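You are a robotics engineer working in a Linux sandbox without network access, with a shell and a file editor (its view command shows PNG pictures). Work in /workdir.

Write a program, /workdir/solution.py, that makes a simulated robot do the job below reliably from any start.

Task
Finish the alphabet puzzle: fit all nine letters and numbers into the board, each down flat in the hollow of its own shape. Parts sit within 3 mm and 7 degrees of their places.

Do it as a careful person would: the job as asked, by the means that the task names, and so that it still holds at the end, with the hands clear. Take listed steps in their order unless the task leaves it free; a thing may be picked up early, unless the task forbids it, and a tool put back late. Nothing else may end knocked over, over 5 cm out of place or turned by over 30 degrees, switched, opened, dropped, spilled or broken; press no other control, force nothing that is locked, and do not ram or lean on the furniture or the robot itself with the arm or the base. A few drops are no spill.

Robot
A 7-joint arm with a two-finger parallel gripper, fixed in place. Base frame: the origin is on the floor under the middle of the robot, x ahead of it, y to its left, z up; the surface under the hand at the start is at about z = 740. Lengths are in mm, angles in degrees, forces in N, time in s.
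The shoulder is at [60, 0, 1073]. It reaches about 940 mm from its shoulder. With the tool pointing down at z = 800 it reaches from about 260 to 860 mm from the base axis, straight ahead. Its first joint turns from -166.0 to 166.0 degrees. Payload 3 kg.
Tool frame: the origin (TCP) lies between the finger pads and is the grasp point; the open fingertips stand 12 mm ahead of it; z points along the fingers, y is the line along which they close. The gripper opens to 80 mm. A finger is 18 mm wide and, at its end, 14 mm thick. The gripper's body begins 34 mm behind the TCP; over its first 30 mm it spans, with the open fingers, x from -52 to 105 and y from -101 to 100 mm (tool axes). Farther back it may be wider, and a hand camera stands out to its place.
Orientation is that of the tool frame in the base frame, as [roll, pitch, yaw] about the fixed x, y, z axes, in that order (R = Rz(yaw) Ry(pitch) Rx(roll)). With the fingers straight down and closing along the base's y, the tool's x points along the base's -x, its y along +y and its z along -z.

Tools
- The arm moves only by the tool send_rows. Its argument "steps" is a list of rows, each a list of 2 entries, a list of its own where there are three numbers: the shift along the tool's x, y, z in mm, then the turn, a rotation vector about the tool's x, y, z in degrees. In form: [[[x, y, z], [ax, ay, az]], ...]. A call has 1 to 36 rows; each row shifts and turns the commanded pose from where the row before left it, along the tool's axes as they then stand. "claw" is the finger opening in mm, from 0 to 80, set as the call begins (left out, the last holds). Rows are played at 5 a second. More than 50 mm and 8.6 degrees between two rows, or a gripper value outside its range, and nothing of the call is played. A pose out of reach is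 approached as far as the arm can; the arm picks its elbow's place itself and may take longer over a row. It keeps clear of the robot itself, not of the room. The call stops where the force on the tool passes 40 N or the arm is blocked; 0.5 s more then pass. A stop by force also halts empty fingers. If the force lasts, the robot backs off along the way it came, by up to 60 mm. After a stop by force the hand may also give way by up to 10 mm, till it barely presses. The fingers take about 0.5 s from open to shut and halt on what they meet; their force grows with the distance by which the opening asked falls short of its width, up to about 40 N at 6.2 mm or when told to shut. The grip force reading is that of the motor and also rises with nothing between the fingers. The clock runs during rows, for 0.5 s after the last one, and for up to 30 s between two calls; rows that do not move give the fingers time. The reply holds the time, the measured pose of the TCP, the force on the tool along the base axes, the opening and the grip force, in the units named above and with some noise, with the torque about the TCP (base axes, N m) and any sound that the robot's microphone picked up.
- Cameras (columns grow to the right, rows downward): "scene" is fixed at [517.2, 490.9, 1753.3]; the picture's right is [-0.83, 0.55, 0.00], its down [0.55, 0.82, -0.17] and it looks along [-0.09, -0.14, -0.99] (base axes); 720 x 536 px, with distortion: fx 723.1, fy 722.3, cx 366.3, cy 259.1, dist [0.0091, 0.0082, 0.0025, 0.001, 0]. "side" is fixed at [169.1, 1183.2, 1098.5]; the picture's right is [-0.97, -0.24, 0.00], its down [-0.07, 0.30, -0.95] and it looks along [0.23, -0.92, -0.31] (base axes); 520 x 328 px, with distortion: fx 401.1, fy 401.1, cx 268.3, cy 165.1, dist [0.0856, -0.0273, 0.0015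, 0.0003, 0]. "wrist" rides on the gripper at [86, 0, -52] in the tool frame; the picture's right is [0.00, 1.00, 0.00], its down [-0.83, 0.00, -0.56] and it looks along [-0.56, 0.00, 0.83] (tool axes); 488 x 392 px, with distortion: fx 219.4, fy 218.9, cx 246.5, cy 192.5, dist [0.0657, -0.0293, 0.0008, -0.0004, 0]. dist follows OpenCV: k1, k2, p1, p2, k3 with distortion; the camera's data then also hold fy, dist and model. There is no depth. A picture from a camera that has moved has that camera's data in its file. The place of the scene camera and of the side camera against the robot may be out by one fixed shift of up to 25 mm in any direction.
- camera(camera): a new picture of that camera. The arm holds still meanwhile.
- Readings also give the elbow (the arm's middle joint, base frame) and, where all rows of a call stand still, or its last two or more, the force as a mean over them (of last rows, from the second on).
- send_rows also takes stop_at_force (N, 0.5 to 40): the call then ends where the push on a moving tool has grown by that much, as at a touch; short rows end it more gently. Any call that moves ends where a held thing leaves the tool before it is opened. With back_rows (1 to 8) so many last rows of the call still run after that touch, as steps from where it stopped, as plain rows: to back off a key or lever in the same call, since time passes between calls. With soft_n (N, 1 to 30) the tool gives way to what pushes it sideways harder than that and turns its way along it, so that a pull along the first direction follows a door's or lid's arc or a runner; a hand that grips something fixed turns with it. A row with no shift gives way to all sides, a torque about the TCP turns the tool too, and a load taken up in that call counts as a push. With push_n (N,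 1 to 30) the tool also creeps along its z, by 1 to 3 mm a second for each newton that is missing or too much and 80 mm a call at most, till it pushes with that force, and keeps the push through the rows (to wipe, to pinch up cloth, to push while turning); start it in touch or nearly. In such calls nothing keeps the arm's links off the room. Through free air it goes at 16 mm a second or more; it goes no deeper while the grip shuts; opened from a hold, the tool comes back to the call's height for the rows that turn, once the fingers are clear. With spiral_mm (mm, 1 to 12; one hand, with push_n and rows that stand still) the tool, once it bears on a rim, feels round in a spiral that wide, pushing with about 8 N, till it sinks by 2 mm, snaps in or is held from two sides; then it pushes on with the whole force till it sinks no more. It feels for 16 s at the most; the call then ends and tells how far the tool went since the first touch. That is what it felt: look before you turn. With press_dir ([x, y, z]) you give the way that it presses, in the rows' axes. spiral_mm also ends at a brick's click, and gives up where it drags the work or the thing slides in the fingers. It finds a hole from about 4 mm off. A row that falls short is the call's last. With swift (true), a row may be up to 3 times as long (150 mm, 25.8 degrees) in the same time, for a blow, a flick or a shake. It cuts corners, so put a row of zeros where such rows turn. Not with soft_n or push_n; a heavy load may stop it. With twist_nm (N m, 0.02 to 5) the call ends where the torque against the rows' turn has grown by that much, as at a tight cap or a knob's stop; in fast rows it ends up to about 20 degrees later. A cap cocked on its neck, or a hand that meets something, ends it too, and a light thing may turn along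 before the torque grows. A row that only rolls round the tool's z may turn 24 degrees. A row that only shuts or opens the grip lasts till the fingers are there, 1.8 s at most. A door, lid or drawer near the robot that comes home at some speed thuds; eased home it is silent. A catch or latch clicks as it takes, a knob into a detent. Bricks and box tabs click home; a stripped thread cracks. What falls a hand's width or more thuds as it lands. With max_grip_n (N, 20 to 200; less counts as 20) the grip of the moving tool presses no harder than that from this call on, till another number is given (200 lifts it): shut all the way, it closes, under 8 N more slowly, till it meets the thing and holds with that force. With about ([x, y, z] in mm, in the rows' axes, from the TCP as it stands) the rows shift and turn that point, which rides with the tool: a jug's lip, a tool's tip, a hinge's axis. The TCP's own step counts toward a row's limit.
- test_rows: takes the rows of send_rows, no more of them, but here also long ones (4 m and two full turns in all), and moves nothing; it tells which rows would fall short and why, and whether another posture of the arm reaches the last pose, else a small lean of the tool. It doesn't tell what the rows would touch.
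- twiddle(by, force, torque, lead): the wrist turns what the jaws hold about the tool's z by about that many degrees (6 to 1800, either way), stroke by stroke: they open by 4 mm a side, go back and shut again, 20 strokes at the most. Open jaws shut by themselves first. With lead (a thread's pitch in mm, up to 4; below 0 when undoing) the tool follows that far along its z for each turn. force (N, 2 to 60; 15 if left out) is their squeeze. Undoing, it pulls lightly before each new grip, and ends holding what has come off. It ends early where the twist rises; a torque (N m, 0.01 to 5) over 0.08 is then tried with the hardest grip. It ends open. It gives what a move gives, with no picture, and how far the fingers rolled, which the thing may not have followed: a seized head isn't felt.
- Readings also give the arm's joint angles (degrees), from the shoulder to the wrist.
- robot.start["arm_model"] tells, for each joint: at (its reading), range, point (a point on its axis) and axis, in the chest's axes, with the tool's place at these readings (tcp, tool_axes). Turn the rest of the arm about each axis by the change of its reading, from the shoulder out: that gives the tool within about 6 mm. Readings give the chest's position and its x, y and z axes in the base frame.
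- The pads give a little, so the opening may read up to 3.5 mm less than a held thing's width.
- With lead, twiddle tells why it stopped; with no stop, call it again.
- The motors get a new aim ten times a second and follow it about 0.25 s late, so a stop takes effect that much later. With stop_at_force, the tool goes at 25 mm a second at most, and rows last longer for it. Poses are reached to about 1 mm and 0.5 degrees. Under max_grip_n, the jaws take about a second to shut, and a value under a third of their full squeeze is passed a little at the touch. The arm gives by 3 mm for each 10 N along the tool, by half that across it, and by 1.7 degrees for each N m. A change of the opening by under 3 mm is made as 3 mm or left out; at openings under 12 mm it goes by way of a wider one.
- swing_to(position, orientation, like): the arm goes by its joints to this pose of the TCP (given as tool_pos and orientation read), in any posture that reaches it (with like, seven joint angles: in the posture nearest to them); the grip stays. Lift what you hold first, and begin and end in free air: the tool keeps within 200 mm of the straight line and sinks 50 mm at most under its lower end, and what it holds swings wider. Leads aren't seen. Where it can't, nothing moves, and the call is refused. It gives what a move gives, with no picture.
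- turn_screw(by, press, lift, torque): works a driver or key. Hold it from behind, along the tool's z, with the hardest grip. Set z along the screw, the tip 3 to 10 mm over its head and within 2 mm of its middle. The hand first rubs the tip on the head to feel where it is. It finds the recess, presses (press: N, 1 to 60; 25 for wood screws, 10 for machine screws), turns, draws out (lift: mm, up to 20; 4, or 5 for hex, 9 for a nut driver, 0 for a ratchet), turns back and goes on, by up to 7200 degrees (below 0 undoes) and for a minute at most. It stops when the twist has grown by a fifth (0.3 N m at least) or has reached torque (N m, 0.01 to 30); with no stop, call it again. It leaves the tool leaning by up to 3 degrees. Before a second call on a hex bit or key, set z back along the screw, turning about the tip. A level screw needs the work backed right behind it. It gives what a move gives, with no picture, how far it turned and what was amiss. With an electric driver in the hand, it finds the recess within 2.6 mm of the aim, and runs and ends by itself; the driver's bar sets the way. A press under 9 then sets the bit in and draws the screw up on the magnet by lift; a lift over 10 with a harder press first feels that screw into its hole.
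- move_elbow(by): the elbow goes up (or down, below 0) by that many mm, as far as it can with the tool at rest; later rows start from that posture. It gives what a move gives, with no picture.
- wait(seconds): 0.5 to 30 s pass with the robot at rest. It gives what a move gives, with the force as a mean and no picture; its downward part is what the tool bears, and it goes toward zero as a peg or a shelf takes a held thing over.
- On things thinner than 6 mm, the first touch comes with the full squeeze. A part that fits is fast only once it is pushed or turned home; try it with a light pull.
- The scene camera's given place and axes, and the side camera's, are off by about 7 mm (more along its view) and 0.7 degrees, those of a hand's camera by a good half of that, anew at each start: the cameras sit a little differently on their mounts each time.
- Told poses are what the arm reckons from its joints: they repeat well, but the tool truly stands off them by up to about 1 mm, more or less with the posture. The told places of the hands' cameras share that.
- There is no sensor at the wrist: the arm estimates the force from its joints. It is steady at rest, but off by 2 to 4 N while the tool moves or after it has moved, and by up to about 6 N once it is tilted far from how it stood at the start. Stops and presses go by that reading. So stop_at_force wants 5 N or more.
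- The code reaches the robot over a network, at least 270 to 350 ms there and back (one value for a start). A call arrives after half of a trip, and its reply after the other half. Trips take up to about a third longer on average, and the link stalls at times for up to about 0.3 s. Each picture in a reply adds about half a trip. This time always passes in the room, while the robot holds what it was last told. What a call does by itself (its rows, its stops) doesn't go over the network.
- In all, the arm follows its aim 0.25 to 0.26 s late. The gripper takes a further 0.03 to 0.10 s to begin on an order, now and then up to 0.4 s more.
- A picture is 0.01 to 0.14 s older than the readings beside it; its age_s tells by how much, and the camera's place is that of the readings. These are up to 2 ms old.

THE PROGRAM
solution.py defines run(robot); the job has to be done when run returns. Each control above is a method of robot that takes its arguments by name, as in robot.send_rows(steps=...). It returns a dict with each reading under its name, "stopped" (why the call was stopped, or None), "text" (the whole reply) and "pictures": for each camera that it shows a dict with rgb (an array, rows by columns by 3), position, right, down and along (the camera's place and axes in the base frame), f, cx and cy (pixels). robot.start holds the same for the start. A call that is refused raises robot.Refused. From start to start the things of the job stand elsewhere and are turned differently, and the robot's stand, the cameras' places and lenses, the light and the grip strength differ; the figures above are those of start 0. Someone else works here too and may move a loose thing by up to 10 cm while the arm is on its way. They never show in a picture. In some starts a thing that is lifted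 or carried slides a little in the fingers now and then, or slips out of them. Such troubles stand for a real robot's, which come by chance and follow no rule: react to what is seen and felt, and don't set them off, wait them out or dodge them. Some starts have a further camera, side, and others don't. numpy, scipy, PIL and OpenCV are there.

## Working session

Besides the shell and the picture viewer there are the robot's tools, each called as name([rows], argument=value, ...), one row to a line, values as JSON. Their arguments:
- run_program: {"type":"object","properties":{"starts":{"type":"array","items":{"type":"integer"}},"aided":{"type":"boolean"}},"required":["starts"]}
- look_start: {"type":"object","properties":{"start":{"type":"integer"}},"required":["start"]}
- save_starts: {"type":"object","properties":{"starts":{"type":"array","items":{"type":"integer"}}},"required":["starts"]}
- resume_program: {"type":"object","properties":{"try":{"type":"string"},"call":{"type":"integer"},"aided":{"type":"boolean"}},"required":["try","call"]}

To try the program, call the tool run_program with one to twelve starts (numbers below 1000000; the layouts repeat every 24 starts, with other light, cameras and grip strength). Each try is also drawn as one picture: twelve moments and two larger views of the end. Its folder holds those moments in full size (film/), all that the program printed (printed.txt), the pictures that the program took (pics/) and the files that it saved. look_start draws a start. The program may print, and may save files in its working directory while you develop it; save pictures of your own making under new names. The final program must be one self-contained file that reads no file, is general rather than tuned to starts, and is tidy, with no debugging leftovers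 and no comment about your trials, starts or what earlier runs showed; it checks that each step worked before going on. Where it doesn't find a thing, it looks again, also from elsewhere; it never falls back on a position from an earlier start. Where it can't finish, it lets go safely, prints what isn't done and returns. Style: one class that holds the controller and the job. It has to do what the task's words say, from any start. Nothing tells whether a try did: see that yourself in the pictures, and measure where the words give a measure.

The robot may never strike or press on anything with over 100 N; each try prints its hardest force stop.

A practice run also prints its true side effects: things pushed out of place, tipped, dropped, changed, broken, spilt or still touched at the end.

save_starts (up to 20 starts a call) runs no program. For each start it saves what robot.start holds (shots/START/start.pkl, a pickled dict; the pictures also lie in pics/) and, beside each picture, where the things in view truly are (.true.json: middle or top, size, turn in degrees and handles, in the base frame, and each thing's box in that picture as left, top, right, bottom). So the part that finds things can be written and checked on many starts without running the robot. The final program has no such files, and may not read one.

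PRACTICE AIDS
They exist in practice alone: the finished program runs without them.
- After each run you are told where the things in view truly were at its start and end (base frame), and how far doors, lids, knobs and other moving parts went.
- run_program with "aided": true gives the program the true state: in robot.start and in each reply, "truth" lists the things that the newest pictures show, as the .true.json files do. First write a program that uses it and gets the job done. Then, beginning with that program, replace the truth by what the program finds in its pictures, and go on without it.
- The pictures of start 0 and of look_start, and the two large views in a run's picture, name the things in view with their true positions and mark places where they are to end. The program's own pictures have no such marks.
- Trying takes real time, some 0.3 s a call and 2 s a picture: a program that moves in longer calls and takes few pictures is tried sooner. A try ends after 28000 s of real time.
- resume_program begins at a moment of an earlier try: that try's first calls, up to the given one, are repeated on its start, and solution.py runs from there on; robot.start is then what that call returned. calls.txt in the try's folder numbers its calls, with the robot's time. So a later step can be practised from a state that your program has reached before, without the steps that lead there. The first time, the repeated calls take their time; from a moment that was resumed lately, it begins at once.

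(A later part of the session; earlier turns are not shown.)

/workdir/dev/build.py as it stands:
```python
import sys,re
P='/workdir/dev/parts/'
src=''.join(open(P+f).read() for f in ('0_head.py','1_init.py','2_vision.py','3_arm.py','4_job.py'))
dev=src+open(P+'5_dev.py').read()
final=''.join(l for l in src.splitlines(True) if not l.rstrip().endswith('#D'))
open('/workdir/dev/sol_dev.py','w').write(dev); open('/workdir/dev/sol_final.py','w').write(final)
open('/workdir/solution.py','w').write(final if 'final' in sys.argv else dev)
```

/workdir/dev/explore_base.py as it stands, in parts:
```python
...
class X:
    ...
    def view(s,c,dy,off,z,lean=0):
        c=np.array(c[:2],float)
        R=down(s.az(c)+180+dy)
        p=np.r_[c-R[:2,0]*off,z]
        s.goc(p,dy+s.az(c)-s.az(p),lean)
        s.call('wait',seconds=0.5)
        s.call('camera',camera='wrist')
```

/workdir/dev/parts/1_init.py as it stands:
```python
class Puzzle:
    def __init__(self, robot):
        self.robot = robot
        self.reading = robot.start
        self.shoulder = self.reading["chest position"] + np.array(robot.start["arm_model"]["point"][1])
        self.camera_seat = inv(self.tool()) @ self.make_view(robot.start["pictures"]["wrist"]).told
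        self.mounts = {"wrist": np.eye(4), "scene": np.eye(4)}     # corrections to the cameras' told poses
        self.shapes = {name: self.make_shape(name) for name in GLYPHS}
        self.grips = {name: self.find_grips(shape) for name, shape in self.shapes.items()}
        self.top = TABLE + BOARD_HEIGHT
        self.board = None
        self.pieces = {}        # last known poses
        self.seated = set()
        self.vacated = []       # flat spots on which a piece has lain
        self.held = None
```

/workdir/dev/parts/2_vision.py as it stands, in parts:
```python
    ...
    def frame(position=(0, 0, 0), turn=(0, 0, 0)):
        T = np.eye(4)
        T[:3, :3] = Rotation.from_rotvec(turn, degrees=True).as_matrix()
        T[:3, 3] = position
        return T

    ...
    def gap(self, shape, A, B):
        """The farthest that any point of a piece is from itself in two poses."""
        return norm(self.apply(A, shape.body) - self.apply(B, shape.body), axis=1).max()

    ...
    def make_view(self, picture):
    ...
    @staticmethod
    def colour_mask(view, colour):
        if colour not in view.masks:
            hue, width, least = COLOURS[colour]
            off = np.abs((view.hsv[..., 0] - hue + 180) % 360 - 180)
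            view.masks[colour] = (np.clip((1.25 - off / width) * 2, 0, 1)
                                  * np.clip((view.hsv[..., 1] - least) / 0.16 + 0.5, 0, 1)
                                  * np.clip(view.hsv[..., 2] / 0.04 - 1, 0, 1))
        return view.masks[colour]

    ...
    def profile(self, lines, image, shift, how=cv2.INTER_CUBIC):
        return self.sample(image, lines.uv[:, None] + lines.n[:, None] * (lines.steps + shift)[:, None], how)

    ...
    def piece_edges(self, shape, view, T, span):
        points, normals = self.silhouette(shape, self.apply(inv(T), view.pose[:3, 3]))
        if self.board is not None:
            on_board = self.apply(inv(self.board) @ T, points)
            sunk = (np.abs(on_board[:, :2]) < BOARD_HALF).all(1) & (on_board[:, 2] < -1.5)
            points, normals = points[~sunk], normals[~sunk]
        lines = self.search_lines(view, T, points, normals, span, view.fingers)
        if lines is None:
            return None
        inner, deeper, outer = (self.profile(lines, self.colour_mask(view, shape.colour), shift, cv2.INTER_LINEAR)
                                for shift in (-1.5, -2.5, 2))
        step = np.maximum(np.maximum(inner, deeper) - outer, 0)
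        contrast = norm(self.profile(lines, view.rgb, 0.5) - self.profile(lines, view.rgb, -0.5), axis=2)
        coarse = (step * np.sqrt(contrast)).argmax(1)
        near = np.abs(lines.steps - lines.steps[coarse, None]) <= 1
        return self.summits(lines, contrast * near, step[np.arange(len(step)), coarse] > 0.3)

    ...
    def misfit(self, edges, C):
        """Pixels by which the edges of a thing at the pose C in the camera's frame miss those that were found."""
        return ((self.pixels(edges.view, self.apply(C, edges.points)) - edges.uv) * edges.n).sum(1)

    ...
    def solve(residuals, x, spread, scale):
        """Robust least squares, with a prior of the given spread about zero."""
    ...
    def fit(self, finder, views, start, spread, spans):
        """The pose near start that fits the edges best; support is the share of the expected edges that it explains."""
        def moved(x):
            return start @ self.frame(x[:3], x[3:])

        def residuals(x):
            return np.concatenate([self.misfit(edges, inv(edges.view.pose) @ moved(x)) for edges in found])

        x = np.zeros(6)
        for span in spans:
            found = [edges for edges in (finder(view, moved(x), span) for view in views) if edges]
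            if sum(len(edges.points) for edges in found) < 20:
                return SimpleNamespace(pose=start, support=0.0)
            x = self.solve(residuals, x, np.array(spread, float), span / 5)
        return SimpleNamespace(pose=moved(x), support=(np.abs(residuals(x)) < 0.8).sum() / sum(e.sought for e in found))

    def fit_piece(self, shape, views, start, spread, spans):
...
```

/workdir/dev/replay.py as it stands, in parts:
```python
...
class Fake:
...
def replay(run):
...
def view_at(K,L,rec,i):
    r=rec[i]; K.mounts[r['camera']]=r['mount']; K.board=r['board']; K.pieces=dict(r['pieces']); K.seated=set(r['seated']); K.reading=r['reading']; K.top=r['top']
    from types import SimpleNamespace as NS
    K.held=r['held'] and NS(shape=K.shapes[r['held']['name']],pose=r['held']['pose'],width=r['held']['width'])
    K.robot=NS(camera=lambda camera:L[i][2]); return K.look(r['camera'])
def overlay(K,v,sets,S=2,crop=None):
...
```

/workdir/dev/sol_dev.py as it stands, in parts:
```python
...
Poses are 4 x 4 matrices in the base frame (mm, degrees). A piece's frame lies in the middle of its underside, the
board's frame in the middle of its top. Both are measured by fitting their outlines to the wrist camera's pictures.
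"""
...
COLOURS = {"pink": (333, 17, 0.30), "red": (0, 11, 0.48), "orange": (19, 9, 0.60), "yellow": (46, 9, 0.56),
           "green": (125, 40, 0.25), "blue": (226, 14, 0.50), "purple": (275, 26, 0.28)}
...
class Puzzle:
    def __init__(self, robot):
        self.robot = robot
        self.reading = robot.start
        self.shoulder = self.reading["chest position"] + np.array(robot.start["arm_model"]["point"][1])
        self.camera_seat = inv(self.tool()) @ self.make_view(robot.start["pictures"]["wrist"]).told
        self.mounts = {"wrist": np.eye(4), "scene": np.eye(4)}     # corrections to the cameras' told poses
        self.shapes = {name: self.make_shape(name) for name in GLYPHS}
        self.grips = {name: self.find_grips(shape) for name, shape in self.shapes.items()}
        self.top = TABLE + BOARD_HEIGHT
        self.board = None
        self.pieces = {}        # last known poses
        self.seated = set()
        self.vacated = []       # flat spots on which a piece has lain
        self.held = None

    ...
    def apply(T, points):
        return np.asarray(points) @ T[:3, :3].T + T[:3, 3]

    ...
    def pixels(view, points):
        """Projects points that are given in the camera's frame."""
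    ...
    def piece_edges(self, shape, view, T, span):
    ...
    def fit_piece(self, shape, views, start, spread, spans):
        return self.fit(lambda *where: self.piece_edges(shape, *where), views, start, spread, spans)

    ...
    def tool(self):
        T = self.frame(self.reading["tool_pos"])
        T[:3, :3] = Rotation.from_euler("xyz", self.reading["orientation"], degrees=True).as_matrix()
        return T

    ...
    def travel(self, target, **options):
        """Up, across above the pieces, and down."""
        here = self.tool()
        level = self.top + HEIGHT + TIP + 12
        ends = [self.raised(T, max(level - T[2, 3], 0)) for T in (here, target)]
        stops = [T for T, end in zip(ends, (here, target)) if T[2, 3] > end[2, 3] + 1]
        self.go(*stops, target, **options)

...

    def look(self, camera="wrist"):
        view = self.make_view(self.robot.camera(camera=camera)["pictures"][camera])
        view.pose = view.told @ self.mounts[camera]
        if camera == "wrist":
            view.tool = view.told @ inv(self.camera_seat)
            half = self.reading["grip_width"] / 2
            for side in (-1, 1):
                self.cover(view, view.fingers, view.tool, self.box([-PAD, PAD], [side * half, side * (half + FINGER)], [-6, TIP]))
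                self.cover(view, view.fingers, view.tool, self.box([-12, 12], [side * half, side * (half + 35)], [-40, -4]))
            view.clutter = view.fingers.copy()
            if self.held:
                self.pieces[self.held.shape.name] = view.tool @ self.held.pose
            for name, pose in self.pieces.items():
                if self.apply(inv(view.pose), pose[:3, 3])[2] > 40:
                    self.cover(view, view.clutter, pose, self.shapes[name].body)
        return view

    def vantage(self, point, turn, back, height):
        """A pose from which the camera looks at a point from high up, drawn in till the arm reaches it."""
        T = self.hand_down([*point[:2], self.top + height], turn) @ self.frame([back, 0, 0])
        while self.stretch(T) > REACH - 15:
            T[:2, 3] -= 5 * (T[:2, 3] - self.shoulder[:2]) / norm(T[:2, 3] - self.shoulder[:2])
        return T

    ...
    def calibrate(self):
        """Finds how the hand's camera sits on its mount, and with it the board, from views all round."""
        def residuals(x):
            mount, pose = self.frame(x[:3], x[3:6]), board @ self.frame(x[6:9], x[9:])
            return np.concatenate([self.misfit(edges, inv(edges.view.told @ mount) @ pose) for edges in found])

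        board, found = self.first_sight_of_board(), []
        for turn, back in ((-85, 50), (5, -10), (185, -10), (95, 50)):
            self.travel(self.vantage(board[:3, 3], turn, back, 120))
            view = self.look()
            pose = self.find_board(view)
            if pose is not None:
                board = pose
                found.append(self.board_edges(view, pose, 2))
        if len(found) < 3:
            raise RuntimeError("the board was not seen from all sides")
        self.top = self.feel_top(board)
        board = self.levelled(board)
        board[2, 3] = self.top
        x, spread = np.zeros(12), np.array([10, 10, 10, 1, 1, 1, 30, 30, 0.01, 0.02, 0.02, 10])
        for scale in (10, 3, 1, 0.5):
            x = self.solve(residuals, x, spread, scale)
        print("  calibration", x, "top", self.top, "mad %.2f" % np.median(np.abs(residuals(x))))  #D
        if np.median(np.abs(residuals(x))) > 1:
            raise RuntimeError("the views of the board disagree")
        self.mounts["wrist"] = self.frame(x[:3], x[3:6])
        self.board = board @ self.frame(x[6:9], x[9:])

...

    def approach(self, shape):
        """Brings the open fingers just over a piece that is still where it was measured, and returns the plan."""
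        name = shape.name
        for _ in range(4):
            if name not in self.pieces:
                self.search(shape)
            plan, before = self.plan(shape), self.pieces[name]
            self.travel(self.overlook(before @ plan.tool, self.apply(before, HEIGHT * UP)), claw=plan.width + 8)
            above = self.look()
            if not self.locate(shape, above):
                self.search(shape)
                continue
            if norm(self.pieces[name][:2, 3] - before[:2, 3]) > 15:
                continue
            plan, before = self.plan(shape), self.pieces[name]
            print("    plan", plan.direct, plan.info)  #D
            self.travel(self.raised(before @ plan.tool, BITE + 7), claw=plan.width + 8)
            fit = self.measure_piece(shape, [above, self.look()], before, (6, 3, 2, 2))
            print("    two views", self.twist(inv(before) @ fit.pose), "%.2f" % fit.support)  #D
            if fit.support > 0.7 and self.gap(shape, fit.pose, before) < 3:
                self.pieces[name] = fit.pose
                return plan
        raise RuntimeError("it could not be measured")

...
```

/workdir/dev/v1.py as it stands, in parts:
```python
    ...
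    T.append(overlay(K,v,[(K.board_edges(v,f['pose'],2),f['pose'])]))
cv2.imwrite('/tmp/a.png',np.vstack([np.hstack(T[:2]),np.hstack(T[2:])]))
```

```bash
cd /workdir/dev; cat > v2.py <<'EOF'
from replay import *
import sol_dev as S
from numpy.linalg import inv
run=sys.argv[1]; L,rec=replay(run); K=S.Puzzle(Fake(L)); T=[]
for a in sys.argv[2:]:
    i=int(a.split(':')[0]); v=view_at(K,L,rec,i); fs=[f for f in rec[i]['fits'] if f['what']!='board' and (':' not in a or f['what']==a.split(':')[1])]
    f=max(fs,key=lambda f:f['support']); sh=K.shapes[f['what']]
    g=K.fit_piece(sh,[v],f['pose'],[5,5,5,5,10,3],(3,2,2))
    c=K.pixels(v,K.apply(inv(v.pose)@g.pose,[0,0,9]))
    im=overlay(K,v,[(K.piece_edges(sh,v,g.pose,2),g.pose)],3,(int(c[0])-80,int(c[1])-80,160,160))
    cv2.putText(im,f"{i} {rec[i]['caller']} {f['support']:.2f} {g.support:.2f}",(5,20),0,.6,(0,0,0),2); T.append(im)
while len(T)%4: T.append(T[0]*0)
cv2.imwrite('/tmp/a.png',np.vstack([np.hstack(T[k:k+4]) for k in range(0,len(T),4)]))
EOF
python - <<'EOF'
from replay import *
L,rec=replay('007')
print([(i,r['caller'][:4],[f['what'] for f in r['fits']][:1]) for i,r in rec.items() if r['caller'] in('approach','pick')])
EOF
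python v2.py 007 17 19 30 36 66 68 84 95 120 122 186 191
```

```text
[(17, 'appr', ['b']), (19, 'appr', ['b']), (21, 'appr', ['b']), (23, 'appr', ['b']), (25, 'appr', ['b']), (27, 'appr', ['b']), (30, 'pick', ['b']), (66, 'appr', ['a']), (68, 'appr', ['a']), (71, 'pick', ['a']), (84, 'appr', ['c']), (86, 'appr', ['c']), (89, 'pick', ['c']), (120, 'appr', ['B']), (122, 'appr', ['B']), (125, 'pick', ['B']), (146, 'appr', ['2']), (148, 'appr', ['2']), (151, 'pick', ['2']), (168, 'appr', ['A']), (170, 'appr', ['A']), (173, 'pick', ['A']), (186, 'appr', ['1']), (188, 'appr', ['1']), (191, 'pick', ['1']), (211, 'appr', ['3']), (213, 'appr', ['3']), (216, 'pick', ['3']), (236, 'appr', ['C']), (238, 'appr', ['C']), (241, 'pick', ['C']), (258, 'appr', ['b']), (260, 'appr', ['b']), (263, 'pick', ['b']), (276, 'appr', ['c']), (278, 'appr', ['c']), (281, 'pick', ['c'])]
```

View /tmp/a.png

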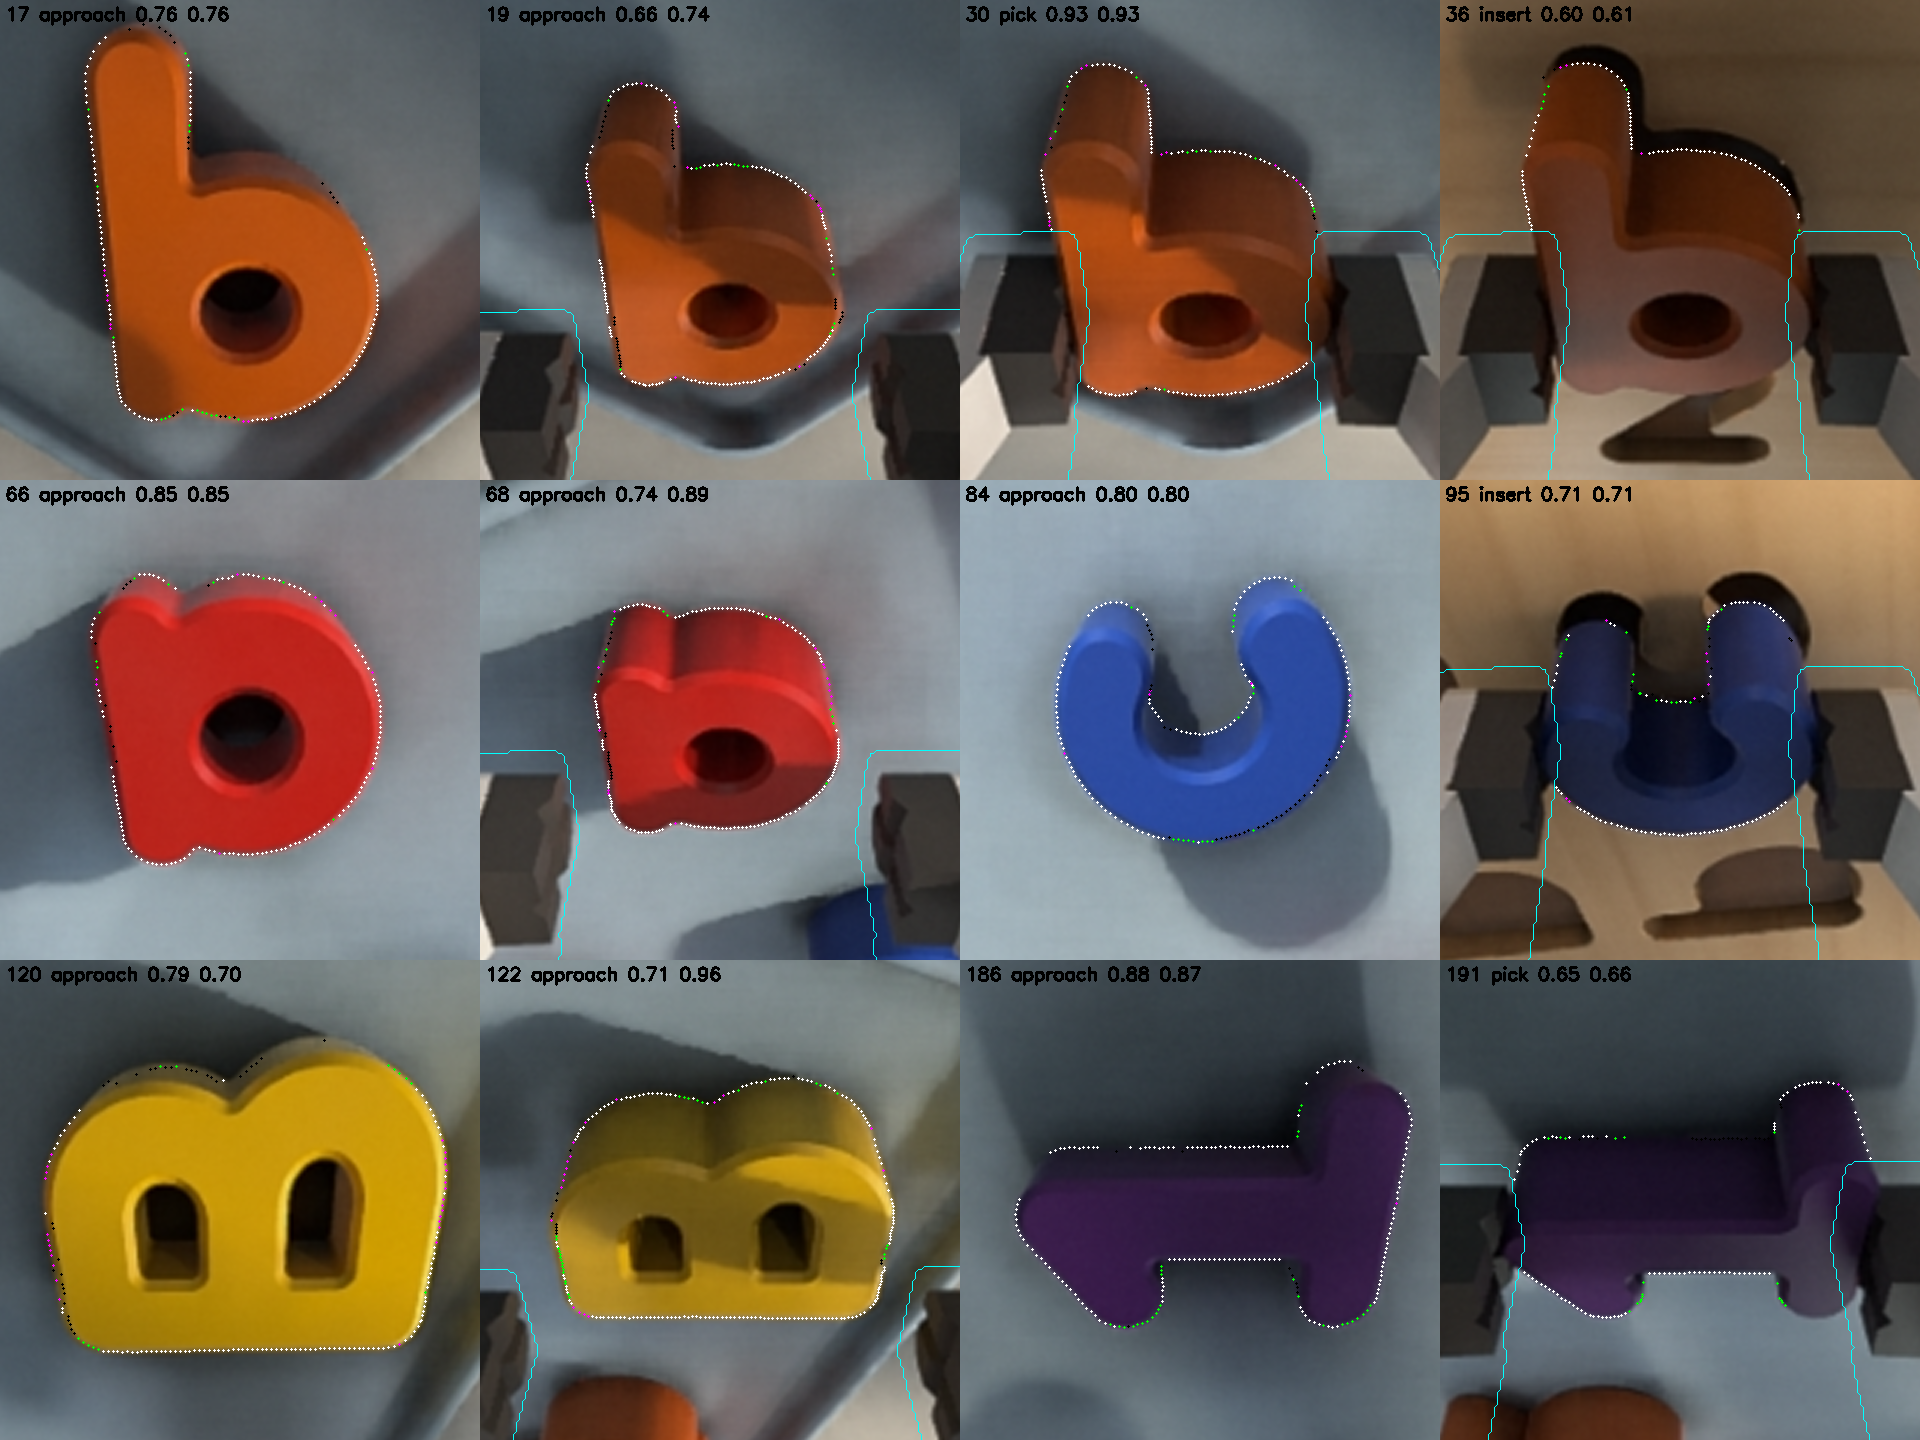

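```bash
cd /workdir/dev; python - <<'EOF'
def sub(f,a,b,n=1):
    s=open('parts/'+f).read(); assert s.count(a)>=1,(f,a); open('parts/'+f,'w').write(s.replace(a,b))
sub('1_init.py','''        self.camera_seat = inv(self.tool()) @ self.make_view(robot.start["pictures"]["wrist"]).told
''','''        self.camera_seat = inv(self.tool()) @ self.make_view(robot.start["pictures"]["wrist"]).told
        self.sightings = []     # the tool's pose and the camera's told place at each of the hand's pictures
''')
sub('4_job.py','''        view.pose = view.told @ self.mounts[camera]
        if camera == "wrist":
''','''        if camera == "wrist":
            view.told[:3, 3] -= self.told_shift(view)
        view.pose = view.told @ self.mounts[camera]
        if camera == "wrist":
''')
sub('4_job.py','''    def look(self, camera="wrist"):
''','''    def told_shift(self, view):
        """The fixed shift, in the base frame, between the places told with the pictures and those in the readings."""
        self.sightings.append((self.tool(), view.told[:3, 3].copy()))
        A = np.concatenate([np.c_[T[:3, :3], np.eye(3)[:, :2]] for T, _ in self.sightings])
        b = np.concatenate([place - T[:3, 3] for T, place in self.sightings])
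        x = np.linalg.solve(A.T @ A + np.diag([0, 0, 0, 0.02, 0.02]), A.T @ b)
        self.camera_seat[:3, 3] = x[:3]
        return np.r_[x[3:], 0]

    def look(self, camera="wrist"):
''')
# the calibration takes its edges from views whose told poses all have the same shift taken off
sub('4_job.py','''        for turn, back in ((-85, 50), (5, -10), (185, -10), (95, 50)):
            self.travel(self.vantage(board[:3, 3], turn, back, 120))
''','''        for turn, back, side in ((-85, 40, 60), (5, 20, -60), (185, 20, -60), (95, 40, 60)):
            self.travel(self.vantage(board[:3, 3], turn, back, 120, side))
''')
sub('4_job.py','''    def vantage(self, point, turn, back, height):''','''    def vantage(self, point, turn, back, height, side=0):''')
sub('4_job.py','''@ self.frame([back, 0, 0])''','''@ self.frame([back, side, 0])''')
sub('2_vision.py','''    def colour_mask(view, colour):
        if colour not in view.masks:
            hue, width, least = COLOURS[colour]
''','''    def colour_mask(view, colour, pale=False):
        """How surely each pixel has a piece's colour; with pale, that colour under glare counts too."""
        if (colour, pale) not in view.masks:
            hue, width, least = COLOURS[colour]
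            least *= 0.6 if pale else 1
''')
sub('2_vision.py','''            view.masks[colour] = (np.clip((1.25 - off / width) * 2, 0, 1)
                                  * np.clip((view.hsv[..., 1] - least) / 0.16 + 0.5, 0, 1)
                                  * np.clip(view.hsv[..., 2] / 0.04 - 1, 0, 1))
        return view.masks[colour]''','''            view.masks[colour, pale] = (np.clip((1.25 - off / width) * 2, 0, 1)
                                        * np.clip((view.hsv[..., 1] - least) / 0.16 + 0.5, 0, 1)
                                        * np.clip(view.hsv[..., 2] / 0.04 - 1, 0, 1))
        return view.masks[colour, pale]''')
sub('2_vision.py','''        inner, deeper, outer = (self.profile(lines, self.colour_mask(view, shape.colour), shift, cv2.INTER_LINEAR)
                                for shift in (-1.5, -2.5, 2))
        step = np.maximum(np.maximum(inner, deeper) - outer, 0)
''','''        step = 0
        for pale, weight in ((False, 1.0), (True, 0.7)):
            inner, deeper, outer = (self.profile(lines, self.colour_mask(view, shape.colour, pale), shift, cv2.INTER_LINEAR)
                                    for shift in (-1.5, -2.5, 2))
            step = np.maximum(step, weight * (np.maximum(inner, deeper) - outer))
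''')
sub('2_vision.py','''        return SimpleNamespace(pose=moved(x), support=(np.abs(residuals(x)) < 0.8).sum() / sum(e.sought for e in found))
''','''        support = min((np.abs(self.misfit(e, inv(e.view.pose) @ moved(x))) < 0.9).sum() / e.sought for e in found)
        return SimpleNamespace(pose=moved(x), support=support)
''')
EOF
python build.py; cat > t_edge.py <<'EOF'
from replay import *
import sol_dev as S
from numpy.linalg import inv
for run in sys.argv[1:]:
    L,rec=replay(run); K=S.Puzzle(Fake(L)); out=[]
    for i,r in rec.items():
        fs=[f for f in r['fits'] if f['what']!='board']
        if not fs or r['caller']=='inspect': continue
        v=view_at(K,L,rec,i); v.pose=K.make_view(L[i][2]['pictures']['wrist']).told@r['mount']
        f=max(fs,key=lambda f:f['support']); sh=K.shapes[f['what']]
        g=K.fit_piece(sh,[v],f['pose'],[5,5,5,5,10,3],(10,6,3,2,2)); out.append((g.support,f['support'],i,sh.name,K.gap(sh,g.pose,f['pose'])))
    out.sort(); print(run,'mean %.3f'%np.mean([o[0] for o in out]),' '.join('%d%s:%.2f(%.2f)g%.1f'%(o[2],o[3],o[0],o[1],o[4]) for o in out[:16]))
EOF
python t_edge.py 007
```

```text
007 mean 0.921 1911:0.76(0.65)g0.3 287c:0.78(0.72)g0.1 1971:0.79(0.77)g0.1 1941:0.79(0.72)g0.3 33b:0.80(0.60)g0.4 27b:0.81(0.75)g1.8 2021:0.81(0.81)g0.1 19b:0.82(0.66)g2.1 48b:0.83(0.63)g0.8 184A:0.83(0.81)g0.3 1542:0.84(0.71)g0.0 23b:0.84(0.67)g3.0 241C:0.84(0.83)g0.1 84c:0.85(0.80)g0.0 170A:0.85(0.83)g3.3 1572:0.86(0.79)g0.1
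```

```bash
cd /workdir/dev; cat build.py; wc -l parts/*; cat parts/0_head.py | cut -c1-220; cat parts/1_init.py
```

```text
import sys,re
P='/workdir/dev/parts/'
src=''.join(open(P+f).read() for f in ('0_head.py','1_init.py','2_vision.py','3_arm.py','4_job.py'))
dev=src+open(P+'5_dev.py').read()
final=''.join(l for l in src.splitlines(True) if not l.rstrip().endswith('#D'))
open('/workdir/dev/sol_dev.py','w').write(dev); open('/workdir/dev/sol_final.py','w').write(final)
open('/workdir/solution.py','w').write(final if 'final' in sys.argv else dev)
   43 parts/0_head.py
   17 parts/1_init.py
  338 parts/2_vision.py
  207 parts/3_arm.py
  348 parts/4_job.py
   31 parts/5_dev.py
  984 total
"""Fits the nine letters and numbers of the alphabet puzzle into their hollows.

Poses are 4 x 4 matrices in the base frame (mm, degrees). A piece's frame lies in the middle of its underside, the
board's frame in the middle of its top. Both are measured by fitting their outlines to the wrist camera's pictures.
"""
from types import SimpleNamespace

import cv2
import numpy as np
from numpy.linalg import inv, norm
from scipy import ndimage
from scipy.spatial.transform import Rotation

# Colour, place on the board and pen strokes of each piece. A stroke runs through points (x, y) and along
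# elliptic arcs (x, y, x radius, y radius, first angle, last angle).
GLYPHS = {
    "b": ("orange", (-0.5, 0), [[(0.5, -8, 13, 13, 0, 360)], [(-13.5, -21), (-13.5, 21)]]),
    "a": ("red", (-85.5, 0), [[(-0.5, 0, 13, 13, 0, 360)], [(13.5, -14), (13.5, 14)]]),
    "c": ("blue", (84.5, 0), [[(3, 0, 14, 14.5, 55, 305)]]),
    "B": ("yellow", (0.5, 69), [[(-14.5, -21), (-14.5, 21), (0.5, 10.5, 11, 10.5, 90, -90), (-14.5, 0),
                                 (2.5, -10.5, 12, 10.5, 90, -90), (-14.5, -21)]]),
    "2": ("blue", (0.5, -69), [[(-0.5, 9.5, 12.5, 11.5, 160, -45), (-13.5, -21), (13.5, -21)]]),
    "A": ("pink", (-86, 69), [[(-18, -21), (0, 21), (18, -21)], [(-12.9, -9), (12.9, -9)]]),
    "1": ("purple", (-85, -69), [[(-12, 12), (0, 21), (0, -21)], [(-12, -21), (12, -21)]]),
    "3": ("red", (86, -69), [[(-1, 10.5, 12, 10.5, 150, -90), (-1, -10.5, 13.5, 10.5, 90, -150)]]),
    "C": ("green", (85, 69), [[(3, 0, 19, 21, 48, 312)]]),
}
# Hue, its tolerance, and the least saturation.
COLOURS = {"pink": (333, 17, 0.30), "red": (0, 11, 0.48), "orange": (19, 9, 0.60), "yellow": (46, 9, 0.56),
           "green": (125, 40, 0.25), "blue": (226, 14, 0.50), "purple": (275, 26, 0.28)}
STROKE, HEIGHT, CHAMFER = 6.0, 18.0, 1.0      # a piece: half the width of its strokes, its height, its edges
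BOARD_HALF, BOARD_HEIGHT = np.array([135.0, 110.0]), 14.0
DEPTH, FLOOR, PLAY = 6.0, 5.6, 0.9            # a hollow: its depth, that of its dark lining, the gap round its piece
TABLE = 740.0                                 # rough height; the board's true height is felt
GRID, SPAN = 0.25, 45.0                       # step and half size of a shape's distance field
TIP, PAD, FINGER = 12.0, 9.0, 14.0            # a finger: its end ahead of the TCP, half its width, its thickness
BITE = 8.5                                    # how far the fingers reach down a piece's side
WRIST_BACK, WRIST_SIDE, REACH = 207.0, 88.0, 710.0   # the wrist's middle from the TCP, and at most from the shoulder
TURNS = (-100.0, 198.0)                       # usable turns of the hand; at 0 the camera is on the robot's side
LEANS = (0, 8, -8, 15, -15, 22, 29, 36)        # leans about the closing line, which add to the reach
UP = np.array([0.0, 0.0, 1.0])


class Puzzle:
    def __init__(self, robot):
        self.robot = robot
        self.reading = robot.start
        self.shoulder = self.reading["chest position"] + np.array(robot.start["arm_model"]["point"][1])
        self.camera_seat = inv(self.tool()) @ self.make_view(robot.start["pictures"]["wrist"]).told
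        self.sightings = []     # the tool's pose and the camera's told place at each of the hand's pictures
        self.mounts = {"wrist": np.eye(4), "scene": np.eye(4)}     # corrections to the cameras' told poses
        self.shapes = {name: self.make_shape(name) for name in GLYPHS}
        self.grips = {name: self.find_grips(shape) for name, shape in self.shapes.items()}
        self.top = TABLE + BOARD_HEIGHT
        self.board = None
        self.pieces = {}        # last known poses
        self.seated = set()
        self.vacated = []       # flat spots on which a piece has lain
        self.held = None
```

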